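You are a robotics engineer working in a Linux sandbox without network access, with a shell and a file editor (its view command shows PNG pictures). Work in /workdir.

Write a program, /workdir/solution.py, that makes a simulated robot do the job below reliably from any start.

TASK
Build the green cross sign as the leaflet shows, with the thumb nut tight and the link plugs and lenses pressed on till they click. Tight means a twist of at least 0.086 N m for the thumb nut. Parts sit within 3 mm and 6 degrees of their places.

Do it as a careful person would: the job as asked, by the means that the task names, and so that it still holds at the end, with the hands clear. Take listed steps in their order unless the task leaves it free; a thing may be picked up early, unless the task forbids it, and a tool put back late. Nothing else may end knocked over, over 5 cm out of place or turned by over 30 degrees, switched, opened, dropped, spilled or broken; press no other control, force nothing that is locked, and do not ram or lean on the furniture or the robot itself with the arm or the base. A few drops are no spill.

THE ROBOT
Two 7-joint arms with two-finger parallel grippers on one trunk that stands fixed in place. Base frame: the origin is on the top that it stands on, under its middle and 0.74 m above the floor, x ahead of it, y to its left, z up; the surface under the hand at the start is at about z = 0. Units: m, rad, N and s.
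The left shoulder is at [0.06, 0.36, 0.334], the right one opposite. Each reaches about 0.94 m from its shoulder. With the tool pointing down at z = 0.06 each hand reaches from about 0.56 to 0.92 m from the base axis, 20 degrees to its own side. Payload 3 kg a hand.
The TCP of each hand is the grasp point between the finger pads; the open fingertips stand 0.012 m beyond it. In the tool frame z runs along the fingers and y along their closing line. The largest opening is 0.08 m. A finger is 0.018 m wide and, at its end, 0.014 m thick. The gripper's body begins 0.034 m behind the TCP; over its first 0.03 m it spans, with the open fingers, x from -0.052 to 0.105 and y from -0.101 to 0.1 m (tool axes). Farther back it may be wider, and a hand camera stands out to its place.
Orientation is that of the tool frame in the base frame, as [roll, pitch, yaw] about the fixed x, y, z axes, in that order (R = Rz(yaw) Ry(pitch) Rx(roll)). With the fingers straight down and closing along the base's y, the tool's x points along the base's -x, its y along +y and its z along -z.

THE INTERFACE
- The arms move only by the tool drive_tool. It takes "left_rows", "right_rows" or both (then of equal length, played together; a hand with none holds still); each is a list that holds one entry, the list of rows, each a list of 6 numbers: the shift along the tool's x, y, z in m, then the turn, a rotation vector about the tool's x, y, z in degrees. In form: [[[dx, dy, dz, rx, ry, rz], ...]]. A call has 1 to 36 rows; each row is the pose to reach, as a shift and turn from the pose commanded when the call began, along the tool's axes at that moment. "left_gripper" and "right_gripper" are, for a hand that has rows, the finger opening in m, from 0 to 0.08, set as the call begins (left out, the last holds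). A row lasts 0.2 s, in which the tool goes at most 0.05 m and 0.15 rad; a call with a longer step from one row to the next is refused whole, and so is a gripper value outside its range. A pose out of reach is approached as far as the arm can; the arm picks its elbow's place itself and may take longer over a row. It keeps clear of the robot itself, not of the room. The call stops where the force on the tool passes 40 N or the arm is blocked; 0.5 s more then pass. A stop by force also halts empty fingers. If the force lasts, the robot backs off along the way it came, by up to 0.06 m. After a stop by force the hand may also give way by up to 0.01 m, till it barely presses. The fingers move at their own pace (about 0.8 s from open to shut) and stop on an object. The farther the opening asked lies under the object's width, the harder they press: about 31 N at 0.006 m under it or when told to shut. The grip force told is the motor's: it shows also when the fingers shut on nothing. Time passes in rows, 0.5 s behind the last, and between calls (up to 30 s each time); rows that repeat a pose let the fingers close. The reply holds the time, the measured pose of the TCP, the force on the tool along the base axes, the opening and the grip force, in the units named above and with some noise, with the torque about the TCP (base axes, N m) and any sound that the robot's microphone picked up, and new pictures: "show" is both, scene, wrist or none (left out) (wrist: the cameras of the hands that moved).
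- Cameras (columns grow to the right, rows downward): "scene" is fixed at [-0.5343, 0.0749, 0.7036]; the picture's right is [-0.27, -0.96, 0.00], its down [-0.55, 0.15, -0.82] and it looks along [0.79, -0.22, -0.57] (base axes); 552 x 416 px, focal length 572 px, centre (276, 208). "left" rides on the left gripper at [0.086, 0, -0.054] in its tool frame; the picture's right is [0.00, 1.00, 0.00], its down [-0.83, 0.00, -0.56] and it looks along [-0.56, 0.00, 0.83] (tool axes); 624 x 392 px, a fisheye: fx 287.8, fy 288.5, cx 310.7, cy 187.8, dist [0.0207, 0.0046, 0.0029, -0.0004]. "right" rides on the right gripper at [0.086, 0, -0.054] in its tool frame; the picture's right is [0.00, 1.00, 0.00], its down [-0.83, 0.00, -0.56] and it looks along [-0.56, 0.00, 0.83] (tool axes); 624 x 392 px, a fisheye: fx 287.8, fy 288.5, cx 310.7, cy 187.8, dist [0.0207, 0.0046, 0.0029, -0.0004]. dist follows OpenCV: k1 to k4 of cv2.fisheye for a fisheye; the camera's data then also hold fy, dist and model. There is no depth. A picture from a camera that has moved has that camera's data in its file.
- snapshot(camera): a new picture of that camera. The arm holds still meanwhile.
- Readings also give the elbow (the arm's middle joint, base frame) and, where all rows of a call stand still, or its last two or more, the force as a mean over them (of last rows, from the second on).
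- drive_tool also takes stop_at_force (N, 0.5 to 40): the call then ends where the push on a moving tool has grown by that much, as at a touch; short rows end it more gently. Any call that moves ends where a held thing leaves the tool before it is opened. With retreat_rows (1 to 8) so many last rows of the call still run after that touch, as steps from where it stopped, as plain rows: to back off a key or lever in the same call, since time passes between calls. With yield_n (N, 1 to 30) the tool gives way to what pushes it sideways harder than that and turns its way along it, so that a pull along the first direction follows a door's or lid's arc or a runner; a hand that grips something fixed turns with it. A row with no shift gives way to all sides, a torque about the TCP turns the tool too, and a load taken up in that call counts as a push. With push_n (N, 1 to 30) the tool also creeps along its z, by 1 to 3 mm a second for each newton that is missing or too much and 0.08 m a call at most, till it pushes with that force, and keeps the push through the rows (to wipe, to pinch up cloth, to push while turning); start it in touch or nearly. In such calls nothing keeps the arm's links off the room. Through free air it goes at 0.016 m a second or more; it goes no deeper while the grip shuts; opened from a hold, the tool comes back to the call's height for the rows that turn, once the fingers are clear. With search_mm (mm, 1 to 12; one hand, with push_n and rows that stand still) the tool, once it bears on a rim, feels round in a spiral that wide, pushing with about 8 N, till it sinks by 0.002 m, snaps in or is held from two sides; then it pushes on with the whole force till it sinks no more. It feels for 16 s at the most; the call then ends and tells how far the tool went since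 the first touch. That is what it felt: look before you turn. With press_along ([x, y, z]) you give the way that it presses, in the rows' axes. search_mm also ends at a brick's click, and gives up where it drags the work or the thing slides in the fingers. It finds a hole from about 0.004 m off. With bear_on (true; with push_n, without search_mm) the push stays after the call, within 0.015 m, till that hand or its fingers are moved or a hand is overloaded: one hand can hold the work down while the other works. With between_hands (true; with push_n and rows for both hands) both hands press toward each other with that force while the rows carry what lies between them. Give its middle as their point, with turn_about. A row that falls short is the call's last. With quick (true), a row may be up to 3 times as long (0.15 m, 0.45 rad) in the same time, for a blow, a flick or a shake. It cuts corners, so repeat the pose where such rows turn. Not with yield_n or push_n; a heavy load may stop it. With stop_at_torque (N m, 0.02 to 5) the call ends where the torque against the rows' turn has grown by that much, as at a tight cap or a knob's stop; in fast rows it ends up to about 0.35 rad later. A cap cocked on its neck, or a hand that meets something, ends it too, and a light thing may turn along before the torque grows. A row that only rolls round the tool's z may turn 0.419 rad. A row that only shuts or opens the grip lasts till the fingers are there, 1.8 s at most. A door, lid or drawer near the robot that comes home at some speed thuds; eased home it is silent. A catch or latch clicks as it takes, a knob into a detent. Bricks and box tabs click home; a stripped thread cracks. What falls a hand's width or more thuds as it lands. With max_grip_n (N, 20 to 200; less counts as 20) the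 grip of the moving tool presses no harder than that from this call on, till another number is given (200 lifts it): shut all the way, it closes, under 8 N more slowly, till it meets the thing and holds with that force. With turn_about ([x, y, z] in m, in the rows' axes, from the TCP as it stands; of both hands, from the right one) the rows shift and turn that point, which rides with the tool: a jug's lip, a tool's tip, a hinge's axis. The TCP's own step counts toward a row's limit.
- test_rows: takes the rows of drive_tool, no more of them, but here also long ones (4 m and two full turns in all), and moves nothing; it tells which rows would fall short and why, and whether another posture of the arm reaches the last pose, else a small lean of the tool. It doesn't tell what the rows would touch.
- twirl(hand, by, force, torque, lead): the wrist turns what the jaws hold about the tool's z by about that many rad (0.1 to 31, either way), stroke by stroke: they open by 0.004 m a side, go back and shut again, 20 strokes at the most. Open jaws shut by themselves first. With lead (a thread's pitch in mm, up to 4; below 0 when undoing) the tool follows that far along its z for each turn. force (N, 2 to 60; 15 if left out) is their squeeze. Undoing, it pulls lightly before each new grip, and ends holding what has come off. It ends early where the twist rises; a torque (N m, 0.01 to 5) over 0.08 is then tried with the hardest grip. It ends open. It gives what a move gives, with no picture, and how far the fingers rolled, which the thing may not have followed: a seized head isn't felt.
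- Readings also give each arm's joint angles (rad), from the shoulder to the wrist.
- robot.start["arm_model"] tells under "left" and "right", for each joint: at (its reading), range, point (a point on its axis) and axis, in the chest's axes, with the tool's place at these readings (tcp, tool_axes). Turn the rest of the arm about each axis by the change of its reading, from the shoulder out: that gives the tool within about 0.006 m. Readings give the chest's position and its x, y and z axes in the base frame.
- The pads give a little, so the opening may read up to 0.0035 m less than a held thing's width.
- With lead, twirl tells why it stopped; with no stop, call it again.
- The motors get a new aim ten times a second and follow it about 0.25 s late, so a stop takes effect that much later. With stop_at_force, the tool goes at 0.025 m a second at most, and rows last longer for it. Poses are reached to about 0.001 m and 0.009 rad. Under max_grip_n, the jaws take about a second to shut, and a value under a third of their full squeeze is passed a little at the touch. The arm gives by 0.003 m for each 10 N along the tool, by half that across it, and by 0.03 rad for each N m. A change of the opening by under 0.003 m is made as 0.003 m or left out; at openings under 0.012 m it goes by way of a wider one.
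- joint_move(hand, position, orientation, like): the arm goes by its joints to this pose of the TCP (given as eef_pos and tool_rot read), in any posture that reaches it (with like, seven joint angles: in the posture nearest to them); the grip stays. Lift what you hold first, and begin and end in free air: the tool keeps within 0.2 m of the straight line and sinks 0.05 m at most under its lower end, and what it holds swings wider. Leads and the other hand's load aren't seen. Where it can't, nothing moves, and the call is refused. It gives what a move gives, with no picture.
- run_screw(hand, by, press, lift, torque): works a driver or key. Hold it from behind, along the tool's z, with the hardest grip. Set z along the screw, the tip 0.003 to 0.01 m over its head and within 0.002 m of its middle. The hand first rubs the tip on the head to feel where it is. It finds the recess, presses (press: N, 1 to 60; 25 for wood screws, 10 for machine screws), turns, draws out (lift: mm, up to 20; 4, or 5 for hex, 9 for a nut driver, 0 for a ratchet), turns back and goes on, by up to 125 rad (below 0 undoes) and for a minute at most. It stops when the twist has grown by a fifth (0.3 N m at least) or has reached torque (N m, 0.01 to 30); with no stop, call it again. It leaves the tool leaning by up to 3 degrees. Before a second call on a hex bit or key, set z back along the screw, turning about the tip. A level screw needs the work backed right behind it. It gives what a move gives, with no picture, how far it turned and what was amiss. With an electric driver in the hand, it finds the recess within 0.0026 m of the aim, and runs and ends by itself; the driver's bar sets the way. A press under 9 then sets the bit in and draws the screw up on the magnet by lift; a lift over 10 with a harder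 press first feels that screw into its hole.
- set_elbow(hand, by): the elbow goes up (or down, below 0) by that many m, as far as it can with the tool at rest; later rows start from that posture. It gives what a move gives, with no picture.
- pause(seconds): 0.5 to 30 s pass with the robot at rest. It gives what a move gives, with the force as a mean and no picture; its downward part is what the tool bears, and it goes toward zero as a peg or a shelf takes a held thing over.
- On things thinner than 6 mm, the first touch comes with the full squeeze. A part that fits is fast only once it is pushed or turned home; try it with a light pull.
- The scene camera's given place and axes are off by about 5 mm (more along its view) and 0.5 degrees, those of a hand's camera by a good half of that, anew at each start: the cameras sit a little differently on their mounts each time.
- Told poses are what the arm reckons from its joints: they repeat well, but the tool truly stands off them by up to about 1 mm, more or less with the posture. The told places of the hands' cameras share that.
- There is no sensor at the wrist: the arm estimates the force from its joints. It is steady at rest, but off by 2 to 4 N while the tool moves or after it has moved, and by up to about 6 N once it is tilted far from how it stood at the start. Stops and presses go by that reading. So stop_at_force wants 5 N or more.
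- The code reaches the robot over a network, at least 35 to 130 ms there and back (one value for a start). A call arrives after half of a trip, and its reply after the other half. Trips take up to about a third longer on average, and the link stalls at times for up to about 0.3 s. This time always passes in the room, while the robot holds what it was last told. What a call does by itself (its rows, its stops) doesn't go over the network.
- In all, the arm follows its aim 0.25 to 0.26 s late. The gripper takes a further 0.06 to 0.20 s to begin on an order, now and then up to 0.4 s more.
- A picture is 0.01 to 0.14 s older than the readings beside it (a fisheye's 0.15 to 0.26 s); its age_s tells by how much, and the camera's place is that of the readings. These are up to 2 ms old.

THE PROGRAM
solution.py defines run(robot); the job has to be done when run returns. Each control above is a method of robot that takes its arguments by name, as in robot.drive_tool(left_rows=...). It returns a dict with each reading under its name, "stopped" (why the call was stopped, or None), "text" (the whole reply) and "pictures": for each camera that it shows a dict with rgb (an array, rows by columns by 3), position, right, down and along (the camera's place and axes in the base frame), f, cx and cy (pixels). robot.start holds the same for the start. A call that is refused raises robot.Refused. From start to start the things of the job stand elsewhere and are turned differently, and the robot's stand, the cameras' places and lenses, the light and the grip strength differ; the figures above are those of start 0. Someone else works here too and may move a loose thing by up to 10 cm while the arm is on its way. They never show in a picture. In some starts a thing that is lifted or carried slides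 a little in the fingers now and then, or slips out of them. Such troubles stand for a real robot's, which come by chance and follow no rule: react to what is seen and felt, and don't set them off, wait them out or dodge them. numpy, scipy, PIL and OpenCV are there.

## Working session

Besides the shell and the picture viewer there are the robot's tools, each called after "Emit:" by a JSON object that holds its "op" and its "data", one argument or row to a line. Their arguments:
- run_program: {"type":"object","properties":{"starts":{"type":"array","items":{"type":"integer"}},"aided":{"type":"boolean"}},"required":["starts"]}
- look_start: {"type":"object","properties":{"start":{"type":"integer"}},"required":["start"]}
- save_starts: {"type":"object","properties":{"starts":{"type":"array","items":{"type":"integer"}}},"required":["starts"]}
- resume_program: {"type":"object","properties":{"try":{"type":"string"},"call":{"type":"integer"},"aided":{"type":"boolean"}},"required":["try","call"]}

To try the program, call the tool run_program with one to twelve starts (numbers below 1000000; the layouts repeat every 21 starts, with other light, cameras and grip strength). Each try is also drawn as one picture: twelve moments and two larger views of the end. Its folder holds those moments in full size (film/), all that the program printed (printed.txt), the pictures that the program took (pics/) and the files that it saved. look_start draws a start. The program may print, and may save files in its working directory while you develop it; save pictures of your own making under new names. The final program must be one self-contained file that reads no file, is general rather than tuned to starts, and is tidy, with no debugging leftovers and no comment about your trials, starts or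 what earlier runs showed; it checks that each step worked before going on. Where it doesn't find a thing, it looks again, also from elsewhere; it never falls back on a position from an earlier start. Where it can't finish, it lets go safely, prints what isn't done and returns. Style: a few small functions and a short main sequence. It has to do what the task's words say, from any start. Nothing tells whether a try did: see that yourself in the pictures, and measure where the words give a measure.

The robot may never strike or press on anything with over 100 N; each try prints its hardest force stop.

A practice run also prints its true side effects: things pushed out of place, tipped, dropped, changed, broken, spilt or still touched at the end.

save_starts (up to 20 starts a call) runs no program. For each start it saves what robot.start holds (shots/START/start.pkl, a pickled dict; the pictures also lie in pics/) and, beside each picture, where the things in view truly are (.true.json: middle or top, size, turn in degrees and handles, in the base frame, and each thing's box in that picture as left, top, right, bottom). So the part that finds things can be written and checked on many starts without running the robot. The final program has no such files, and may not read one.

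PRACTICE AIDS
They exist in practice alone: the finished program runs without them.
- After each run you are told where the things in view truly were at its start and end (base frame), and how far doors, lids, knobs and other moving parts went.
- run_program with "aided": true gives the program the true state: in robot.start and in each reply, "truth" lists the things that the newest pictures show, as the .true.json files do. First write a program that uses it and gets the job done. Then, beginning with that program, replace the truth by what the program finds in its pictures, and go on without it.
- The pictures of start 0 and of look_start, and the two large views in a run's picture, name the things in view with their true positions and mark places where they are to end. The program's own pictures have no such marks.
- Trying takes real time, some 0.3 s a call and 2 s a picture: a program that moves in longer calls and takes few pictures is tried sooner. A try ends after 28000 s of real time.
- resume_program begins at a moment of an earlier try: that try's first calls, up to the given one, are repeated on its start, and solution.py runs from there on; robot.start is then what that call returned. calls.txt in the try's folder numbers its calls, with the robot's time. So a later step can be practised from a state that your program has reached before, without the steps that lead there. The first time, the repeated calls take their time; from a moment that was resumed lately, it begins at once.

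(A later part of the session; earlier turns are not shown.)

```bash
cd /workdir && cat src/d_vision.py src/e_bench.py
```

```text
# ---------------------------------------------------------------- seeing

def ramp(values, low, high):
    return np.clip((values - low) / (high - low), 0, 1)


def tints(rgb):
    """For each colour that matters, how well each pixel has it."""
    r, g, b = np.moveaxis(np.log(rgb + 4), 2, 0)
    yellow = 2 * g - r - b
    for _ in range(2):
        yellow -= np.median(yellow[(abs(yellow) < 0.12) & (g > 3)])
    table = float(np.median(np.append((r - b)[(abs(yellow) < 0.06) & (abs(r - b - 0.56) < 0.22) & (g < 4.8)], 0.5)))
    found = {"green": ramp(np.minimum(g - r, g - b), 0.1, 0.35), "yellow": g - b,
             "red": np.maximum(ramp(r - g, 0.45, 0.9), ramp(np.minimum(-yellow, r - g), 0.06, 0.22) * ramp(g, 3.6, 4.2)),
             "grey": ramp(abs(r - b), table - 0.1, table - 0.33),
             "wood": ramp(yellow + ramp(g, 5.1, 6.5), 0.05, 0.13) * (r > g - 0.1)}
    return {**found, "any": np.clip(sum(found.values()), 0, 1), "dark": -g, "light": ramp(g - cv2.GaussianBlur(g, (0, 0), 6), -0.2, 0.4),
            "white": found["grey"] * ramp(g, 4.2, 4.9), "black": found["grey"] * ramp(g, 4.7, 4.2),
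            "brass": ramp(g - b, 0.3, 0.75) * (r > g - 0.1), "gap": 1 - found["green"] * ramp(g, 2.4, 3.4)}


class View:
    """A picture of a hand camera. The balls are those of the robot, which hides what lies behind them."""

    def __init__(self, arm, picture, balls):
        self.arm, self.told = arm, shift(*picture["position"])
        axes = np.transpose([picture["right"], picture["down"], picture["along"]])
        self.told[:3, :3] = Rotation.from_matrix(axes).as_matrix()
        self.focal, self.centre = np.array([picture["f"], picture["fy"]]), np.array([picture["cx"], picture["cy"]])
        self.distortion = [*picture["dist"][::-1], 1]
        self.rgb = cv2.GaussianBlur(picture["rgb"].astype(np.float32), (0, 0), 0.8)
        self.tints = tints(self.rgb)
        self.free = np.zeros(self.rgb.shape[:2], np.float32)
        self.free[3:-3, 3:-3] = 9
        self.free *= norm(np.indices(self.free.shape).T[..., ::-1] - self.centre).T < 1.07 * self.focal[0]
        distances = norm(balls[:, :3] - self.eye)
        for i in np.argsort(-distances):
            middle = self.project(balls[i:i + 1, :3])[0]
            if norm(middle - self.centre) < 1.3 * self.focal[0] and distances[i] > 1.5 * balls[i, 3]:
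                radius = self.focal[0] * np.arcsin(balls[i, 3] / distances[i]) + 4
                cv2.circle(self.free, middle.round().astype(int).tolist(), int(radius), distances[i] - balls[i, 3], -1)

    @property
    def pose(self):
        return self.told @ self.arm.mount

    @property
    def eye(self):
        return self.pose[:3, 3]

    def remoteness(self, pose):
        """The distance to a place on the table; it counts the more, the flatter the place is seen."""
        return norm(pose[:3, 3] - self.eye) ** 2 / self.eye[2]

    def pixels(self, rays):
        aside = np.hypot(rays[..., 0], rays[..., 1]) + 1e-12
        angle = np.arctan2(aside, rays[..., 2])
        return self.centre + self.focal * rays[..., :2] * (angle * np.polyval(self.distortion, angle ** 2) / aside)[..., None]

    def project(self, points):
        return self.pixels(apply(inv(self.pose), points))

    def sees(self, points, boxes=()):
        """Which points lie in the picture with neither the robot nor one of the boxes in front of them."""
        seen = sample(self.free, self.project(points), cv2.INTER_NEAREST) > norm(points - self.eye)
        for pose, size in boxes:
            eye, half = apply(inv(pose), self.eye), np.asarray(size) / 2 - 0.3 * MM
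            rays = apply(inv(pose), points) - eye + 1e-12
            middle, reach = -eye / rays, half / abs(rays)
            seen &= np.maximum((middle - reach).max(-1), 0) > np.minimum((middle + reach).min(-1), 1)
        return seen


def sample(image, pixels, how=cv2.INTER_LINEAR):
    places = pixels.reshape(len(pixels), -1, 2).astype(np.float32)
    return cv2.remap(image, places, None, how).reshape(pixels.shape[:-1] + image.shape[2:])


def outline(view, corners):
    """Points along the outline of a convex shape as the view has it, and the outward way there in the picture."""
    rays = corners - view.eye
    facing = Rotation.align_vectors([[0, 0, 1]], [rays.mean(0)])[0].apply(rays)
    rim = corners[cv2.convexHull((1000 * facing[:, :2] / facing[:, 2:]).astype(np.float32), returnPoints=False)[:, 0]]
    rim = np.vstack([rim, rim[:1]])
    run = np.r_[0, np.cumsum(norm(np.diff(view.project(rim), axis=0)))]
    marks = (np.arange(count := int(run[-1] / 4) + 1) + 0.5) * run[-1] / count
    behind, points, ahead = [np.stack([np.interp(marks + lead, run, axis) for axis in rim.T], 1) for lead in (-1, 0, 1)]
    return points, unit(view.project(ahead) - view.project(behind))[:, ::-1] * [1, -1]


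def edge_offsets(view, tint, pixels, outward, reach):
    """How many pixels outward the tint ends at each of the pixels; NaN where it has no edge within reach."""
    steps = np.arange(-reach - 2.5, reach + 2.6, 0.5)
    across = pixels[:, None] + outward[:, None] * steps[:, None]
    colour, steps = sample(view.rgb, across), steps[4:-4]
    shade = sample(view.tints[tint], across) if tint else 0.6 * np.log(colour + 20)
    drop, slope = shade[:, :-8] - shade[:, 8:], norm(colour[:, 3:-5] - colour[:, 5:-3])
    drop = drop if tint else norm(drop)
    before, here, after = slope[:, :-2], slope[:, 1:-1], slope[:, 2:]
    offsets = steps[1:-1] + 0.25 * (before - after) / np.minimum(before - 2 * here + after, -1e-6)
    merit = drop[:, 1:-1] * (drop[:, 1:-1] > 0.18) * (here > before) * (here >= after) / (1 + (steps[1:-1] / reach) ** 2)
    return np.where(merit.max(1) > 0, offsets[np.arange(len(pixels)), merit.argmax(1)], np.nan)


def edges(view, kind, pose, reach, boxes=()):
    """The outline points of a thing that are in sight, the outward ways, the offsets of the edges, the share in sight."""
    found, share = [], None
    for tint, corners in kind.shapes:
        points, outward = outline(view, apply(pose, corners))
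        seen = view.sees(points, [*boxes, (pose, kind.size)] if found else boxes)
        if kind in (SQUARE_LENS, LONG_LENS) and pose[2, 2] < 0.5:
            seen |= view.sees(points, boxes) & ~view.sees(points, [(pose @ shift(z=-0.022), kind.size - [0.004, 0.004, 0.041])])
        seen &= min(cv2.minAreaRect(view.project(points).astype(np.float32))[1]) > 2
        share = share if found else seen.mean()
        found.append(np.c_[points, outward, edge_offsets(view, tint, view.project(points), outward, reach)][seen])
    found = np.vstack(found)
    return found[:, :3], found[:, 3:5], found[:, 5], share


def shortfall(view, to_camera, points, outward, offsets):
    """By how many pixels the outline points miss their edges when they are brought to the camera in this way."""
    gone = view.pixels(apply(to_camera, points)) - view.project(points)
    return ((gone * outward).sum(1) - offsets)[np.isfinite(offsets)]


def best_change(misses, so_far, spread, scale):
    """The change of the unknowns that makes the misses (pixels) small; stray misses count little."""
    now = misses(np.zeros(len(spread)))
    slopes = np.stack([(misses(1e-6 * nudge) - now) / 1e-6 for nudge in np.eye(len(spread))], 1)
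    change = np.zeros(len(spread))
    for width in np.geomspace(3 * scale, scale, 8):
        weighted = slopes.T / (1 + ((now + slopes @ change) / width) ** 2) ** 2
        change = -np.linalg.solve(weighted @ slopes + np.diag(spread ** -2.0), weighted @ now + so_far / spread ** 2)
    return change


def fit(views, kind, pose, spread, boxes=(), axes=np.eye(3), reaches=(8, 4, 2)):
    """Moves the pose till the thing's outlines lie on edges. The spread (mm, degrees) is its freedom along the axes."""
    spread, so_far, frame = np.array(spread) * [MM, MM, MM, DEG, DEG, DEG], np.zeros(6), pose.copy()
    frame[:3, :3] = axes
    for reach in reaches:
        found = [(view, *edges(view, kind, pose, reach, boxes)[:3]) for view in views]

        def misses(change):
            motion = frame @ to_pose(change) @ inv(frame)
            return np.concatenate([shortfall(view, inv(view.pose) @ motion, *rest) for view, *rest in found])

        change = best_change(misses, so_far, spread, 0.3 * reach)
        pose, so_far = frame @ to_pose(change) @ inv(frame) @ pose, so_far + change
    return pose


def calibrate(arms, views, base):
    """Finds how the cameras sit on the hands, and with that the pose of the base, from views of it."""
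    spread = np.array([10, 10, 0.01, 0.01, 0.01, 50] + [3, 3, 3, 6, 6, 6] * 2) * MM
    so_far = np.concatenate([np.zeros(6)] + [step_between(np.eye(4), arm.mount) for arm in arms])
    for reach in (20, 12, 6, 3, 2):
        found = [(view, *edges(view, BOARD, base, reach)[:3]) for view in views]

        def misses(change):
            motion, slips = base @ to_pose(change[:6]) @ inv(base), dict(zip(arms, change[6:].reshape(2, 6)))
            return np.concatenate([shortfall(view, to_pose(-slips[view.arm]) @ inv(view.pose) @ motion, *rest)
                                   for view, *rest in found])

        change = best_change(misses, so_far, spread, 0.5 * reach)
        base, so_far = base @ to_pose(change[:6]), so_far + change
        for arm, slip in zip(arms, change[6:].reshape(2, 6)):
            arm.mount = arm.mount @ to_pose(slip)
    return base


def agreement(view, kind, pose, boxes=()):
    """The share of a thing's outlines that the picture bears out, the votes for it, and the share that is in sight."""
    *_, offsets, share = edges(view, kind, pose, 2, boxes)
    hits = (abs(offsets) < 1.2).sum()
    return hits / (len(offsets) + 1), hits - 0.3 * len(offsets), share


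def ground_grid(centre, half, cell):
    steps = np.arange(-round(half / cell), round(half / cell) + 1) * cell
    return np.stack(np.meshgrid(centre[0] + steps, centre[1] + steps, [0.0], indexing="ij"), -1)[:, :, 0]


def ground_map(views, tint, grid, heights):
    """Seen from above: where a column can stand that has the tint at all these heights in all views."""
    ground = np.full(grid.shape[:2], np.nan)
    for view, height in itertools.product(views, heights):
        points = grid + [0, 0, height]
        pixels = view.project(points)
        seen = sample(view.free, pixels, cv2.INTER_NEAREST) > norm(points - view.eye)
        ground = np.fmin(ground, cv2.GaussianBlur(np.where(seen, sample(view.tints[tint], pixels), np.nan), (3, 3), 0))
    return np.nan_to_num(ground)


def matches(grid, ground, inside, around, degrees, least):
    """Poses with their scores where the map is full within the inside rectangles (x, y, length, width) and empty around."""
    cell, yaws = grid[1, 0, 0] - grid[0, 0, 0], degrees * DEG
    local, scores = ground_grid((0, 0), norm(np.array(around[2:])) / 2 + norm(np.array(around[:2])), cell), []
    for yaw in yaws:
        *inner, outer = [ramp((abs(apply(turn("z", -yaw), local)[..., :2] - rect[:2]) - np.array(rect[2:]) / 2).max(-1),
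                              cell / 2, -cell / 2) for rect in (*inside, around)]
        inner = np.max(inner, 0)
        scores.append(cv2.filter2D(ground, -1, inner / inner.sum() - (outer - inner) / (outer - inner).sum()))
    best, yaw = np.max(scores, 0), yaws[np.argmax(scores, 0)]
    poses = []
    while best.max() > least and len(poses) < 8:
        peak = np.unravel_index(best.argmax(), best.shape)
        poses.append((shift(*grid[peak]) @ turn("z", yaw[peak]), best[peak]))
        best[norm(grid - grid[peak]) < 0.6 * max(inside[0][2:])] = 0
    return poses


# ---------------------------------------------------------------- what stands where

STANDING, SLIDING = (10, 10, 0.01, 0.01, 0.01, 3), (8, 8, 0.01, 0.01, 0.01, 15)
TUMBLING, SEATING = (8, 8, 8, 10, 10, 15), (0.5, 0.5, 2, 0.5, 0.5, 1)


def ways_to_lie(kind):
    """The different turns in which a thing of this kind takes up the same room."""
    ways = []
    for way in CUBE_TURNS:
        known = any(np.allclose(way @ same, other) for same in quarter_turns(min(kind.symmetry, 4)) for other in ways)
        if np.allclose(abs(way[:3, :3]) @ kind.size, kind.size, atol=2.5 * MM) and not known:
            ways.append(way)
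    return ways


def resting(kind, way):
    """The pose of a thing that lies on the ground in this way."""
    return shift(z=abs(way[2, :3]) @ kind.size / 2) @ way


def flips_left(kind, pose):
    """How often a part that lies like this has to be tipped over before it can be taken for fitting."""
    return FLIPS_FROM_END_SIDE_BACK[kind][abs(pose[2, :3]).argmax()] * bool(pose[2, 2] < abs(pose[2, :2]).max())


def squared(pose, direction):
    """The pose turned about its middle till one of its faces looks in that direction."""
    face = max([*pose[:3, :3].T, *-pose[:3, :3].T], key=lambda normal: normal @ direction)
    return to_pose(np.r_[pose[:3, 3], Rotation.align_vectors([direction], [face])[0].as_rotvec()]) @ shift(*-pose[:3, 3]) @ pose


class Bench:
    """All that is known of the things on the table."""

    def __init__(self):
        self.base = self.leaflet = self.block = self.rack = None
        self.fixtures, self.parts = [(shift(0.8, 0, 0.14), (1, 2, 0.28))], []

    def boxes(self, but=None):
        return self.fixtures + [box for part in self.parts if part is not but for box in part.boxes]

    def floor(self, points):
        """The height of what a part lies on at these points."""
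        decks = [(self.base, BOARD.size)] + [(self.base @ quarter @ shift(z=11 * MM), (0.218, 0.047, 8 * MM))
                                             for quarter in quarter_turns()[:2]]
        decks += [(self.block, PLUG_BLOCK.size)] * (self.block is not None)
        return np.max([(abs(apply(inv(pose), points)[..., :2]) < np.array(size[:2]) / 2).all(-1) * (pose[2, 3] + size[2] / 2)
                       for pose, size in decks], 0)

    def settled(self, kind, pose):
        """The pose in which a part comes to rest that is let go like this."""
        way = squared(shift(*-pose[:3, 3]) @ pose, (0, 0, 1))
        return shift(*pose[:2, 3], self.floor(pose[None, :3, 3])[0]) @ resting(kind, way)

    def find_fixtures(self, views):
        """Finds the things that are no parts of the kit, and tells whether the base and the leaflet are among them."""
        grid = ground_grid((0.42, -0.22), 0.54, 3 * MM)

        def best(kind, known, lift, *template):
            poses = [fit(views, kind, foot @ lift, STANDING) for foot, _ in matches(grid, *template)]
            return max(poses, key=lambda pose: sum(agreement(view, kind, pose)[1] for view in views), default=known)

        if self.base is None:
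            self.base = best(BOARD, None, shift(z=6 * MM), ground_map(views, "grey", grid, [0.016]),
                             [(0, 0, 0.232, 0.062), (0, 0, 0.062, 0.232)], (0, 0, 0.27, 0.27), np.arange(0, 90, 3), 0.45)
        anything = ground_map(views, "any", grid, [0.01])
        self.leaflet = best(LEAFLET, self.leaflet, ON_ITS_STAND, anything,
                            [(0, 0.04, 0.42, 0.08)], (0, 0.0325, 0.46, 0.095), np.arange(-150, -9, 3), 0.45)
        self.block = best(PLUG_BLOCK, None, shift(z=6 * MM), anything,
                          [(0, 0, 0.052, 0.144)], (0, 0, 0.072, 0.164), np.arange(0, 180, 5), 0.4)
        rims = np.mean([ground_map([view], "light", grid, RACK.size[2:]) for view in views if view.eye[2] > 0.3], 0)
        self.rack = best(RACK, self.rack, shift(z=RACK.size[2] / 2), rims,
                         [(0, y, 0.226, 0.009) for y in (-0.022, 0.022)], (0, 0, 0.25, 0.08), np.arange(-180, 0, 1.5), 0.06)
        if found := self.base is not None and self.leaflet is not None:
            self.list_fixtures()
        return found

    def list_fixtures(self):
        prop = self.leaflet @ inv(ON_ITS_STAND) @ shift(0, 0.17, 0.13), (0.42, 0.05, 0.26)
        stud = self.base @ shift(z=0.022), (0.006, 0.006, 0.032)
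        self.fixtures = [(self.base, BOARD.size), (self.leaflet, LEAFLET.size), prop, stud]
        for quarter in quarter_turns():
            self.fixtures += [(self.base @ quarter @ shift(0.065, 0, 0.004), (0.13, 0.062, 0.012)),
                              (self.base @ quarter @ shift(0.055, 0, 0.009), (0.11, 0.047, 0.012)),
                              (self.base @ quarter @ shift(0.0785, 0, 0.015), (0.043, 0.005, 0.018))]
        self.fixtures += [(self.block, PLUG_BLOCK.size)] * (self.block is not None)
        if self.rack is not None:
            self.fixtures += [(self.rack @ shift(0, 0.025), RACK.size + [0, 0.05, 0.004]),
                              (self.rack @ shift(0, 0, -0.025), (0.172, 0.096, 0.032)),
                              (self.rack @ shift(0, 0.1, -0.025), (0.34, 0.2, 0.032))]

    def gaps(self, balls, but=None):
        """How far each ball is from the table and from all that stands on it."""
        flat = balls.reshape(-1, 4)
        low, high = (flat[:, :3] - flat[:, 3:]).min(0), (flat[:, :3] + flat[:, 3:]).max(0)
        near = [(pose, size) for pose, size in self.boxes(but)
                if norm(pose[:3, 3].clip(low, high) - pose[:3, 3]) < 0.8 * max(size) + 0.03]
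        gaps = [flat[:, 2] - flat[:, 3]] + [gap_to_box(flat, box) for box in near]
        return np.min(gaps, 0).reshape(balls.shape[:-1])

    def loose(self, kind):
        return [part for part in self.parts if part.kind is kind and not part.fitted]

    def wanted(self, kind):
        return KIT[kind] - sum(part.kind is kind and part.fitted for part in self.parts)

    def free_seats(self, newcomer):
        radius, height = np.array(SEATS[kind := newcomer.kind]) * MM
        seats = [self.base @ quarter @ shift(radius, 0, height) for quarter in quarter_turns()[:KIT[kind]]]
        taken = [part.place for part in self.parts if part.fitted and part.kind is kind]
        taken += [point for part in self.loose(kind) if part is not newcomer for point in apply(part.pose, part.kind.body)]
        return [seat for seat in seats if all(gap_to_box(np.insert(np.reshape(taken, (-1, 3)), 3, 0, 1), (seat, kind.size)) > 0)]

    def lying(self, view, kind, foot):
        """The part of this kind that agrees best with the picture at that foot. Only plugs are taken to lie on their sides."""
        boxes = self.fixtures + [part.boxes[0] for part in self.parts if part.fitted]
        ways = [way for way in ways_to_lie(kind) if (way[2, 2] < 1 or foot[2, 3] > 0.01 if kind is PLUG else way[2, 2] == 1)]
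        poses = [fit([view], kind, foot @ resting(kind, way), SLIDING, boxes, reaches=(5, 2)) for way in ways]
        verdicts = [agreement(view, kind, pose, boxes) for pose in poses]
        votes = [votes + 2 * way[2, 2] + sum(old.lead for old in self.loose(kind) if old.lies_at(pose))
                 for (_, votes, _), way, pose in zip(verdicts, ways, poses)]
        match, _, share = verdicts[chosen := np.argmax(votes)]
        return Part(kind, poses[chosen], match * min(1, share / 0.7), view.remoteness(foot)).with_lead(np.ptp(sorted(votes)[-2:]))

    def spot(self, view, kind):
        """The parts of this kind that the view shows lying flat."""
        height, extent, tint, found = view.eye[2], kind.size, kind.tint, []
        grid = ground_grid(view.eye + 0.8 * height * view.pose[:3, 2], 0.06 + height, max(1.8 * MM, min(extent[:2]) / 14))
        grid[..., 2] = self.floor(grid)
        top = ground_map([view], kind.mark, grid, [extent[2]])
        ground = np.minimum(top, ground_map([view], tint, grid, [0.2 * extent[2]]) + 0.4 * (kind is MODULE))
        ground = ndimage.grey_closing(ground, 1 if tint == "green" else 5)
        yaws = np.arange(0, 90 if extent[0] == extent[1] else 180, 6)
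        for foot, score in matches(grid, ground, [(0, 0, *extent[:2])], (0, 0, *extent[:2] + 0.012), yaws, 0.25):
            if view.sees(foot[None, :3, 3] + [0, 0, extent[2]], self.fixtures)[0]:
                found.append(self.lying(view, kind, foot))
                found[-1].match = np.sqrt(found[-1].match * score)
        return found

    def notice(self, view):
        """Brings the list of loose parts up to date with a picture."""
        found = [part for kind in KIT if self.wanted(kind) for part in self.spot(view, kind)
                 if part.match > (0.6 if self.floor(part.place[None]) else 0.44)]
        for old in [part for part in self.parts if not part.fitted]:
            again = next((new for new in found if new.kind is old.kind and norm(new.place - old.place) < 8 * MM), None)
            again = not old.tumbled and again
            if again and again.lies_at(old.pose) and again.seen_from * old.match > 1.2 * old.seen_from * again.match:
                again.match, old.lead = 0, again.lead
            elif again or not self.wanted(old.kind):
                old.match = 0
            elif view.remoteness(old.pose) < min(1.2 * old.seen_from, AFAR):
                pose = fit([view], old.kind, old.pose, SLIDING, self.boxes(old), reaches=(10, 5, 2))
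                match, _, share = agreement(view, old.kind, pose, self.boxes(old))
                if share > 0.7:
                    old.pose, old.match = pose, min(old.match, match) * (match > 0.35)
        self.admit(found)

    def admit(self, newcomers):
        """Lists more parts. Of two in one place the more credible stays, and no doubtful one beyond the kit's count."""
        candidates, self.parts = sorted(self.parts + newcomers, key=lambda part: -part.credit), []
        for part in candidates:
            core = np.array([[*part.place, 0.3 * min(part.kind.size)]])
            least = 0.6 * (sum(other.kind is part.kind for other in self.parts) >= KIT[part.kind])
            if part.credit > 1 or part.match > least and all(gap_to_box(core, other.boxes[0]) > 0 for other in self.parts):
                self.parts.append(part)

    def unexplained(self, view, kind):
        """The picture as 1 where it has this kind's tint, -1 where not, and 0 where a known thing accounts for the tint."""
        alike = [part.boxes[0] for part in self.parts if part.kind.tint == kind.tint or kind.tint not in ("green", "red")]
        room = np.ones_like(view.free)
        for pose, size in alike + [box for box in self.fixtures if box[1][2] > 0.03]:
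            pixels = view.project(apply(pose, LATTICE[::7] * (np.array(size) + 3 * MM)))
            if len(pixels := pixels[norm(pixels - view.centre) < 1.3 * view.focal[0]]):
                cv2.fillConvexPoly(room, cv2.convexHull(pixels.astype(np.int32)), 0)
        return np.minimum(2 * view.tints[kind.mark] - 1, room)

    def traces(self, views, kind, centre, half):
        """The places within that square where the views show the tint of this kind and no known thing, the plainest first."""
        thickness, cell = min(kind.size), max(3 * MM, min(kind.size) / 8)
        grid = ground_grid(centre, half, cell)
        grid[..., 2] = self.floor(grid) + thickness / 2
        grid = grid[:, :, None] + np.outer(np.arange(0, 0.05, 2 * cell), [0, 0, 1])
        total, count = 0, 1
        for view in views:
            seen = view.sees(grid)
            total, count = total + seen * sample(self.unexplained(view, kind), view.project(grid)), count + seen
        filled = np.maximum(total / count, 0)
        core, around = [ndimage.gaussian_filter(filled, (width / cell, width / cell, 0.5)) for width in (kind.size[1] / 3, kind.size[0] / 2)]
        scores = (core - around) * (1 - 4 * grid[..., 2])
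        points, scores, places = grid[scores > 0.03], scores[scores > 0.03], []
        scores *= self.gaps(np.insert(points, 3, 0, 1)) > 0 if len(points) else 0
        while scores.any() and len(places) < 3:
            places.append(points[scores.argmax()])
            scores[norm((points - places[-1])[:, :2]) < 0.02 + kind.size[0] / 2] = 0
        return places

    def identify(self, views, kind, place):
        """The part of this kind that lies about there, whichever way up."""
        boxes = [box for box in self.boxes() if gap_to_box(np.array([[*place, 0.1]]), box) < 0]

        def judged(shape, pose, spread, reaches=(5, 3, 2)):
            pose = fit(views, shape, pose, spread, boxes, reaches=reaches)
            match, votes, share = np.transpose([agreement(view, shape, pose, boxes) for view in views])
            gap = self.gaps(np.insert(apply(pose, kind.body[::7]), 3, 0, 1)).min() * (spread is not SEATING)
            merit = votes.sum() * (1 if spread is TUMBLING else 1.15) / (1 + min(1, (gap / 0.008) ** 2))
            return merit, match @ share / (share.sum() + 0.1) * ramp(gap, -0.012, -0.006), spread, pose

        def best(verdicts, count):
            return sorted(verdicts, key=lambda verdict: -verdict[0])[:count]

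        plain, foot = replace(kind, shapes=kind.shapes[:3 if kind is MODULE else 1]), shift(*place[:2], self.floor(place[None])[0])
        starts = [foot @ yaw @ resting(kind, way) @ shift(along) for way in (np.eye(4), turn("x", np.pi / 2), turn("y", np.pi / 2))
                  for yaw in quarter_turns(16)[:8] for along in {0, 0.4 * np.ptp(kind.size[:2]), -0.4 * np.ptp(kind.size[:2])}]
        flat = best([judged(plain, start, SLIDING, (20, 12, 6, 3)) for start in starts], 6)
        seated = [(SEATING, seat) for seat in self.free_seats(Part(kind, foot)) if norm(seat[:3, 3] - place) < 0.08]
        starts = [shift(z=lift) @ pose for *_, pose in flat + seated for lift in (0.002, 0.012, 0.03)]
        starts += [to_pose(np.r_[place, vector]) for vector in Rotation.random(30, 0).as_rotvec()]
        leaning = best([judged(plain, start, TUMBLING, (24, 16, 10, 6, 3)) for start in starts], 4)
        leaning = best([judged(plain, pose @ shift(along * kind.size[0]), TUMBLING, (14, 10, 6, 3))
                        for *_, pose in leaning for along in (0, -0.12, 0.12)], 2)
        fine = best([judged(kind, pose @ way, spread) for *_, spread, pose in flat[:2] + leaning + seated
                     for way in ways_to_lie(kind)], None)
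        votes, match, _, pose = fine[0]
        if kind is NUT:
            pose = max((pose @ end @ same for end in (DOWN, np.eye(4)) for same in quarter_turns(72)), key=lambda twin: twin[2, 0] + twin[2, 2])
        part = Part(kind, pose, match * (votes > 0), tumbled=True)
        return part.with_lead(votes - max([0] + [others for others, *_, pose in fine if not part.lies_at(pose)]))
```

```bash
cd /workdir && cat src/f_cell.py src/g_plan.py
```

```text
# ---------------------------------------------------------------- moving without touching anything

PARKING = {"left": shift(0.45, 0.37, 0.58) @ DOWN, "right": shift(0.36, -0.63, 0.55) @ turn("z", -0.7) @ DOWN}
EFFORTS = (120, 0.005), (300, 0.05), (900, 0.5)
FENCE_BEHIND, FENCE_LEFT = -0.125, 0.535


class Cell:
    """Both arms, and all that is known of the things round them."""

    def __init__(self, robot):
        self.robot = robot
        self.arms = self.left, self.right = Arm(robot, "left"), Arm(robot, "right")
        self.bench = Bench()
        self.trunk = np.vstack([MAST + [0, 0, 0, 3 * MM], *[arm.shapes[0] for arm in self.arms]])
        self.failures, self.dice = [], np.random.default_rng(0)
        self.rests = {arm: arm.solve(PARKING[arm.side], arm.seeds(PARKING[arm.side])[22:23])[0][0] for arm in self.arms}

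    def other(self, arm):
        return self.right if arm is self.left else self.left

    def gap_to_drums(self, balls):
        """The robot keeps its hands and arms out of a drum round each of its feet."""
        radii = np.min([norm(balls[..., :2] - arm.points[0, :2]) for arm in self.arms], 0)
        return outside_by(np.stack([radii - 0.1055, abs(balls[..., 2] - 0.112) - 0.08], -1)) - balls[..., 3]

    def unknown_height(self):
        """How high things may stand that are not known: parts that were moved, or lost ones that stand on end."""
        known = [part.kind for part in self.bench.parts + [arm.part for arm in self.arms if arm.part]]
        return 0.05 if all(known.count(kind) >= count for kind, count in KIT.items()) else 0.125

    def hiding_balls(self, arm):
        """The parts of the robot that may be in the way of this arm's camera."""
        own, other = [one.balls(one.posture, hand_balls(one.width)) for one in (arm, self.other(arm))]
        return np.vstack([MAST, *[link[0] for link in own[:4] + own[7:] + other]])

    def slack(self, arm, postures, hand=None, other_posture=None, hand_margin=None):
        """For each posture and each sort of obstacle, how much more room the arm has than it needs."""
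        links, other = arm.balls(postures, hand), self.other(arm)
        others = other.balls(other.posture) if other_posture is None else other.balls(other_posture, PALM)
        shoulder, limb, wrist, lower, moving = [np.concatenate(links[a:b], 1) for a, b in ((1, 3), (3, 7), (5, 7), (5, 8), (3, 8))]
        standing = np.vstack([self.trunk, *[link[0] for link in others]])
        folded = norm(lower[:, :, None, :3] - shoulder[:, None, :, :3]) - lower[:, :, None, 3] - shoulder[:, None, :, 3]
        gaps = [gap_to_balls(links[7], standing) - 2 * MM, gap_to_balls(limb, standing) - 9 * MM,
                self.gap_to_drums(links[7]), self.gap_to_drums(limb) - 5 * MM,
                gap_to_balls(wrist, np.concatenate(others[1:3], 1)[0]) - 26 * MM, folded.min(2) - 5 * MM,
                self.bench.gaps(limb) - 15 * MM, 0.4 * (2.8 + 0.1 * (postures[:, 4:5] + 1.7) ** 2 - postures[:, 3:4]),
                moving[..., 0] - moving[..., 3] - FENCE_BEHIND, FENCE_LEFT - moving[..., 1] - moving[..., 3]]
        if hand_margin is not None:
            gaps += [self.bench.gaps(links[7]) - hand_margin, 0.3 * (moving[..., 2] - moving[..., 3] - self.unknown_height())]
        return np.transpose([gap.min(1) for gap in gaps])

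    def posture_for(self, arm, poses, hand=None, other_posture=None, hand_margin=None):
        """The best posture at the first of the poses from which the arm can follow all of them, and its cost."""
        postures, chain, costs = arm.seeds(poses[-1]), [], 0
        if not 0.19 < norm((poses[-1] @ shift(z=-0.207))[:3, 3] - arm.points[0]) < 0.8:
            return None, np.inf
        for pose in poses[::-1]:
            postures, reached = arm.solve(pose, postures)
            to_limit = np.minimum(postures - arm.limits[:, 0], arm.limits[:, 1] - postures).min(1)
            agility = np.linalg.svd(arm.jacobian(postures)[1], compute_uv=False)[:, -1]
            strain = np.clip([(0.25 - to_limit) / 0.1, (0.09 - agility) / 0.02], 0, None).sum(0)
            keep = reached & (agility > 0.03) & (to_limit > (0.115 if pose is poses[0] else 0.06))
            strain += 0.5 * abs(postures[:, 2]) + 0.2 * abs(postures[:, 4])
            costs = np.maximum(costs, strain + 0.3 * bool(arm.part) * norm((postures - arm.posture)[:, 2:5]))[keep]
            chain, postures = [link[keep] for link in chain + [postures]], postures[keep]
            if not keep.any():
                return None, np.inf
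        best, distinct = (None, np.inf), np.unique((postures / 0.4).round(), axis=0, return_index=True)[1]
        for i in sorted(distinct, key=costs.__getitem__)[:8]:
            if costs[i] < best[1] - 0.3:
                slack = self.slack(arm, np.array([link[i] for link in chain]), hand, other_posture, hand_margin).min()
                if slack > 0 and (cost := costs[i] + max(0, 1.5 - slack / 0.01)) < best[1]:
                    best = postures[i], cost
        return best

    def waypoints(self, arm, ends, count):
        """Postures above, round and between the two ends, and on the way to the arm's rest."""
        dice, end_poses = self.dice, arm.jacobian(ends)[0]
        shares = dice.dirichlet([0.4, 0.4], count)
        shares[::6] = shares[::6].round()
        poses = arm.jacobian(shares @ ends + dice.normal(0, 0.3, (count, 7)) * dice.random((count, 1)) ** 3)[0]
        offsets = dice.uniform((-1, -1, 0), (1, 1, 1.4), (count, 3)) ** [1, 1, 2] * dice.uniform(0.01, 0.2, (count, 1))
        poses[:, :3, 3] = shares @ end_poses[:, :3, 3] + offsets
        postures = arm.solve(poses, shares @ ends + dice.normal(0, 0.25, (count, 7)))[0]
        blends = dice.dirichlet([1, 1, 0.4], count // 2)[:, :, None]
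        blends = blends[:, 0] * postures[::2] + blends[:, 1] * postures[1::2] + blends[:, 2] * self.rests[arm]
        return np.vstack([postures, blends]).clip(*(arm.limits + [0.12, -0.12]).T)

    def route(self, arm, goal, count, caution):
        """The postures by way of which the arm gets to the goal through free air, or none.

        Next to an end that has less room than it should, the way may be as tight as that end. Caution
        favours short legs between roomy postures.
        """
        ends = np.array([arm.posture, goal])
        at_ends = self.slack(arm, ends, hand_margin=0.025) - 3 * MM

        def room(postures):
            needed = (at_ends + 0.015 * cdist(postures, ends)[..., None]).min(1).clip(None, 3 * MM)
            return (self.slack(arm, postures, hand_margin=0.025) - needed).min(1)

        nodes = np.vstack([ends, self.waypoints(arm, ends, count)])
        rooms = np.concatenate([room(batch) for batch in np.array_split(nodes, 8)])
        nodes, rooms = nodes[rooms > 0], rooms[rooms > 0].clip(0, 0.05)
        heights = arm.jacobian(nodes)[0][:, 2:3, 3] * bool(arm.part)
        spans, checked = cdist(nodes, nodes), set()
        lengths = spans + 0.5 + 15 * heights + caution * spans ** 2 / (0.01 + rooms + rooms[:, None])
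        while len(checked) < count:
            before, path = dijkstra(lengths, indices=0, return_predecessors=True)[1], [1]
            if before[1] < 0:
                break
            while path[0]:
                path.insert(0, before[path[0]])
            unchecked = [leg for leg in zip(path, path[1:]) if leg not in checked]
            if not unchecked:
                return list(nodes[path])
            for a, b in unchecked:
                checked.add((a, b))
                between = np.linspace(nodes[a], nodes[b], int(norm(nodes[a] - nodes[b]) / 0.05) + 3)
                if room(between[1::5]).min() < 0 or room(between).min() < 0:
                    lengths[a, b] = lengths[b, a] = 0
        return []

    def travel(self, arm, pose, posture=None):
        """Takes the hand to the pose through free air."""
        if posture is None:
            posture = self.posture_for(arm, [pose], hand_margin=0.02)[0]
        for _ in range(5 * (posture is not None)):
            if not (stops := next(filter(None, (self.route(arm, posture, *effort) for effort in EFFORTS)), None)):
                break
            if all(map(arm.swing, stops, stops[1:])) or near(arm.pose, pose, 6 * MM, 3 * DEG):
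                return
        raise Setback(f"the {arm.side} arm finds no free way to {pose[:3, 3].round(2)}")

    def failures_at(self, arm, tool):
        return sum(other is arm and near(tool, failed, 0.012, 12 * DEG) for other, failed in self.failures)

    def parked(self, arm):
        return near(arm.aim, PARKING[arm.side], 0.02, 0.02)

    def park(self, arm):
        if not self.parked(arm):
            self.travel(arm, PARKING[arm.side], self.rests[arm])


# ---------------------------------------------------------------- choosing how a part gets to its seat

@dataclass
class Reach:
    """The way of an arm to a tool pose: by its joints to the first pose of the path, then along the path."""
    arm: Arm
    path: list
    posture: np.ndarray
    opening: float
    cost: float
    part: Part = None
    lenience: float = 0.0


def cheapest(options, good_enough=1.0):
    """The cheapest of the options that exist. The search is the sooner content, the more of them it has seen."""
    best = None
    for count, option in enumerate(filter(None, options)):
        best = option if best is None or option.cost < best.cost else best
        if best.cost < good_enough + 0.5 * count:
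            break
    return best


def followed_by(way, next_step, extra=0.0):
    """The way with the cost of the next step added, or None unless both exist."""
    onward = way and next_step()
    return onward and replace(way, cost=way.cost + onward.cost / 2 + extra)


def pinched(kind, grip):
    """The grip once the fingers have pushed the part to their middle, and its width between them."""
    body = apply(grip, kind.body)
    between = body[(abs(body[:, 0]) < 0.0095) & (body[:, 2] < 0.013), 1]
    low, high = (between.min(), between.max()) if len(between) else (0, 0)
    return shift(y=-(low + high) / 2) @ grip, high - low


def manners(tilts, rolls=(0,), skews=(0,), ends=(0,), sweeps=(0,)):
    """Manners to grasp with their costs, the plainest first.

    The hand leans about its closing line (tilt) or across it (roll) or is skewed, all in degrees; it goes a share of
    the way to an end of the part; or it stands aside, so that one finger sweeps the part in.
    """
    return sorted((abs(tilt) / 20 + abs(roll) / 6 + abs(skew) / 8 + 0.6 * bool(end) + 3 * abs(sweep) + risk,
                   tilt, roll, skew, end, sweep, spare)
                  for tilt, roll, skew, end, sweep in itertools.product(tilts, rolls, skews, ends, sweeps)
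                  for spare, risk in ((14 * MM, 0), (5 * MM, 1))[bool(sweep):])


TO_FIT = manners((0, -20))
TO_TIP = manners((42, 50, 57, -26, -40), ends=(0, 0.4, -0.4, 1, -1))
TO_FREE = manners((0, 20, -20, -26, 32, 42, 50, 55), (0, 14, -14, 25, -25), (0, 11, -11, 22, -22),
                  (0, 0.4, -0.4, 1, -1), (0, 0.5, -0.5, 1, -1))


def grasps(kind, pose, choice):
    """Ways to take a part from above in the manners of that choice: cost, tool pose and opening."""
    standing_nut = kind is NUT and abs(pose[2, 2]) > 0.8
    ways = [way for way in CUBE_TURNS if (pose @ way)[2, 2] > 0.57]
    ways = [ways[0] @ way for way in quarter_turns(24)] if standing_nut else ways
    for (cost, tilt, roll, skew, end, sweep, spare), way in itertools.product(choice, ways):
        length, width, height = kind.size if standing_nut else abs(way[:3, :3].T) @ kind.size
        in_notch = kind is SQUARE_LENS and way[2, 2] < 0 and abs(end) < 1
        if width > 0.072 or in_notch or roll and height < 0.02 or skew and standing_nut:
            continue
        hand, along = turn("yxz", np.array([tilt, roll, skew]) * DEG) @ DOWN, end * max(length / 2 - 0.01, 5 * MM)
        tips = apply(hand, solid((18, width / MM, 0), (0, 0, 12)))[:, 2].reshape(2, 2).min(0)
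        on_rim = kind is SQUARE_LENS or kind is LONG_LENS and way[2, 1]
        depth = (8 if tilt > 50 and height < 0.02 else 11 if roll or on_rim else 18) * MM
        z = max(1.5 * MM - height / 2 - tips.min(), height / 2 - depth - tips.max())
        if height / 2 - z - tips.max() > 4 * MM and abs(along) + width / 2 * abs(np.sin(skew * DEG)) < length / 2 + 4 * MM:
            grip, width = pinched(kind, inv(way @ shift(along - 4 * MM * hand[0, 2], -4 * MM * hand[1, 2], z) @ hand))
            opening = min(width + spare, 0.08)
            aside = sweep * (0.08 - opening) / 2
            yield cost, pose @ inv(grip) @ shift(y=aside), opening + 2 * abs(aside)


class Planner:
    """Plans for one part. A grip is the pose of the part in the frame of the tool that holds it."""

    def __init__(self, cell, part, lenience=0.0):
        self.cell, self.bench, self.part, self.kind = cell, cell.bench, part, part.kind
        self.lenience, self.known = lenience, {}

    def recall(self, work, *facts):
        key = (work.__name__, *[(np.round(f, 4) + 0).tobytes() if isinstance(f, np.ndarray) else f for f in facts])
            self.known[key] = work(*facts)

    def approach(self, tool, opening, place):
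        """The hand's path to a tool pose at which the part lies at that place and how tight it is, or None."""
        hand, own = hand_balls(opening), [] if self.kind is NUT else Part(self.kind, place).boxes
        leaning, headroom = tool[2, 2] > -0.9, self.cell.gap_to_drums(moved(tool, hand)).min()
        raised = shift(z=min(0.006, headroom) if leaning else 0.015 + abs(place[2, :3]) @ self.kind.size) @ tool
        path = [raised @ shift(z=-0.055 if leaning else -0.03), raised, tool]
        closing = np.vstack([hand_balls(width) for width in np.linspace(opening, pinched(self.kind, inv(tool) @ place)[1], 3)])
        needed = np.where(np.arange(len(hand)) < len(PALM), 3 * MM, 0.7 * MM) - self.lenience
        for poses in [tool], [path[0], *line(tool, raised, 0.01)]:
            swept = moved(np.array(poses), hand)
            if self.cell.gap_to_drums(swept).min() < 0 or ((to_trunk := gap_to_balls(swept, self.cell.trunk)) < needed).any():
                return None
            gaps = np.min([to_trunk, self.bench.gaps(swept, self.part), *[gap_to_box(swept, box) for box in own]], 0)
            if (gaps < needed).any():
                return None
        if self.bench.gaps(moved(tool, closing), self.part).min() > -self.lenience:
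            beside_fingers = self.bench.gaps(moved(shift(z=4 * MM) @ tool, hand[len(PALM):]), self.part).min()
            return path, max(0, 2 - gaps[:, :len(PALM)].min() / 0.008, min(0, beside_fingers / 0.002 - 2.5) ** 2)

    def reach(self, arm, tool, opening, place):
        """The way of this arm to such a tool pose, or None."""
        path, tight = self.recall(self.approach, tool, opening, place) or (None, 0)
        if path and (failures := self.cell.failures_at(arm, tool)) < 2:
            posture, cost = self.cell.posture_for(arm, path[::2], hand_balls(opening), self.cell.rests[self.cell.other(arm)])
            cost += tight + 4 * failures
            return None if posture is None else Reach(arm, path, posture, opening, cost, self.part, self.lenience)

    def fitting(self, arm, grip, lean=8 * DEG):
        """The way to a free seat with the part held like this, or None."""
        if -grip[2, 2] < np.cos(lean) or norm(inv(grip)[:2, 3]) > 0.012:
            return None
        places = [seat @ same for seat in self.bench.free_seats(self.part) for same in quarter_turns(min(self.kind.symmetry, 4))]
        opening = pinched(self.kind, grip)[1] + 6 * MM
        return cheapest(self.recall(self.reach, arm, place @ inv(grip), opening, place) for place in places)

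    def passes(self, giver, grip):
        """Ways of both arms to hand over a part that is not held from its top, so that the other hand can fit it."""
        taker = self.cell.other(giver)
        if grip[2, 2] < -0.5 or abs(grip[1, 0]) < 0.9:
            return
        giving = hand_balls(min(pinched(self.kind, grip)[1] + 8 * MM, 0.08))
        for tool in [tool for cost, tool, _ in grasps(self.kind, np.eye(4), TO_FIT) if cost == 0 and abs(tool[1, 1]) > 0.9]:
            opening, beside = self.kind.size[1] + 0.012, grip @ tool
            if gap_to_balls(moved(beside, hand_balls(opening)), giving).min() < 4 * MM - self.lenience \
                    or not (onward := self.recall(self.fitting, taker, inv(tool))):
                continue
            for pose in self.meetings(giver, beside):
                offer, path = [pose @ shift(z=-0.06), pose], [pose @ beside @ shift(z=-0.05), pose @ beside]
                posture, cost = self.cell.posture_for(giver, offer, giving, self.cell.rests[taker])
                failures = self.cell.failures_at(giver, pose)
                if posture is None or failures > 1 or self.bench.gaps(moved(np.array([pose, *path]), giving)).min() < 0.03:
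                    continue
                other, more = self.cell.posture_for(taker, path, hand_balls(opening), giver.solve(pose, posture[None])[0][0])
                if other is not None:
                    yield Pass(Reach(giver, offer, posture, 0, cost), Reach(taker, path, other, opening, more),
                               cost + more + onward.cost + 4 * failures)

    def meetings(self, giver, beside):
        """Poses of the giving hand at which both hands point down toward each other, each from its own side."""
        across, up = unit(np.array([0, 0, 1]) - beside[:3, 2]), -unit(np.array([0.001, 0, 1]) + beside[:3, 2])
        for pitch, place in itertools.product((0, 10, -10), ((0.355, -0.06, 0.11), (0.3, -0.05, 0.18))):
            frame, pose = turn("x", pitch * DEG), shift(*place)
            way = frame[:3, 1] * (1 if giver is self.cell.right else -1)
            pose[:3, :3] = Rotation.align_vectors([way, frame[:3, 2]], [across, up])[0].as_matrix()
            yield pose

    @cached_property
    def stages(self):
        """Roomy places on the corners of the board and round it, where the part can be put down, with their costs."""
        spots = [(0.088, 0.088, 6 * MM)] + [(0.215, side, -6 * MM) for side in (0, -0.08, 0.08)]
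        stages = [self.bench.base @ quarter @ shift(*spot) for spot in spots for quarter in quarter_turns()]
        balls = np.array([[*stage[:3, 3], norm(self.kind.size) / 2] for stage in stages])
        room = np.min([gap_to_box(balls, box) for box in self.bench.boxes(self.part)[1:]], 0)
        costs = np.maximum(0, 2.5 - room / 0.01) + (balls[:, 2] < 6 * MM)
        return [(stages[i], costs[i]) for i in np.argsort(costs)[:6] if room[i] > 3 * MM]

    def finishing(self, arm, grip):
        return self.recall(self.fitting, arm, grip) or cheapest(self.passes(arm, grip), 2)

    def lyings(self, grip, flips):
        """How the part can be set on the ground from this grip so that it needs that many more flips, with the costs.

        It may be let go leaning a little, and then rocks flat.
        """
        faces = {tuple(way[2, :3]): way for way in CUBE_TURNS if flips_left(self.kind, way) == flips}
        for lean, way in itertools.product((0, 7, -7, 14, -14), faces.values()):
            turned = way @ inv(grip) @ turn("y", lean * DEG) @ grip
            lying = resting(self.kind, shift(*-turned[:3, 3]) @ turned)
            tool, needs_lean = lying @ inv(grip), -0.9 < (way @ inv(grip))[2, 2]
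            palm = moved(tool, PALM)
            if (palm[:, 2] - palm[:, 3]).min() > -8 * MM and (needs_lean or not lean) and tool[2, 2] <= (way @ inv(grip))[2, 2] + 1e-6:
                yield lying, abs(lean) / 7

    def laying(self, arm, grip, flips):
        """The way to put the part down so that it needs that many more flips and can be taken on, or None."""
        askew = np.sqrt(max(0, 1 - abs(grip[1, :3]).max() ** 2)) * (self.kind is not NUT)
        opening = min(pinched(self.kind, grip)[1] + 0.01 + 0.03 * askew, 0.08)

        def options():
            for (lying, cost), eighth, (stage, tight) in itertools.product(self.lyings(grip, flips), quarter_turns(8), self.stages):
                place = stage @ eighth @ lying
                yield followed_by(self.recall(self.reach, arm, place @ inv(grip), opening, place),
                                  lambda: self.recall(self.taking, self.bench.settled(self.kind, place)), cost + tight)

        return cheapest(options(), 4 + 3 * flips)

    def picking(self, place, choice, then, *aims):
        """The way to take the part from that place such that the next step is possible, or None."""
        options = (followed_by(way, lambda: self.recall(then, arm, pinched(self.kind, inv(tool) @ place)[0], *aims), cost)
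                   for cost, tool, opening in grasps(self.kind, place, choice) for arm in self.cell.arms
                   if (way := self.recall(self.reach, arm, tool, opening, place)))
        return cheapest(itertools.islice(options, 80), 2 if choice is TO_FIT else 5)

    def taking(self, place):
        """The way to take the part from that place to fit it, or else to tip it over, or None."""
        flips = flips_left(self.kind, place)
        return self.picking(place, TO_FIT, self.finishing) or flips and self.picking(place, TO_TIP, self.laying, flips - 1)

    def freeing(self, place):
        """The way to take the part from that place to where there is more room, or None."""
        return self.picking(place, TO_FREE, self.laying, flips_left(self.kind, place))

    def dragging(self, place):
        """Ways of the shut fingertips to the top of the part, each with a pull toward more room; the freest pulls first."""
        body = np.insert(apply(place, self.kind.body), 3, 0, 1)
        top = body[norm((body[:, :3] - place[:3, 3])[:, :2]) < 0.016, 2].max()
        tools = [shift(*place[:2, 3], top + 0.015) @ eighth @ DOWN for eighth in quarter_turns(8)]
        pulls = [shift(*0.035 * heading[:3, 0]) for heading in quarter_turns(16)]
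        room = [self.bench.gaps(moved(shift(z=2 * MM) @ line(np.eye(4), pull, 0.01), body[::7]), self.part) for pull in pulls]
        for i, tool in itertools.product(np.argsort(np.exp(-np.array(room) / MM).mean((1, 2))), tools):
            if self.approach(pulls[i] @ tool, 0, pulls[i] @ place):
                yield from ((way, pulls[i]) for arm in self.cell.arms if (way := self.reach(arm, tool, 0, place)))


@dataclass
class Pass:
    giver: Reach
    taker: Reach
    cost: float
```

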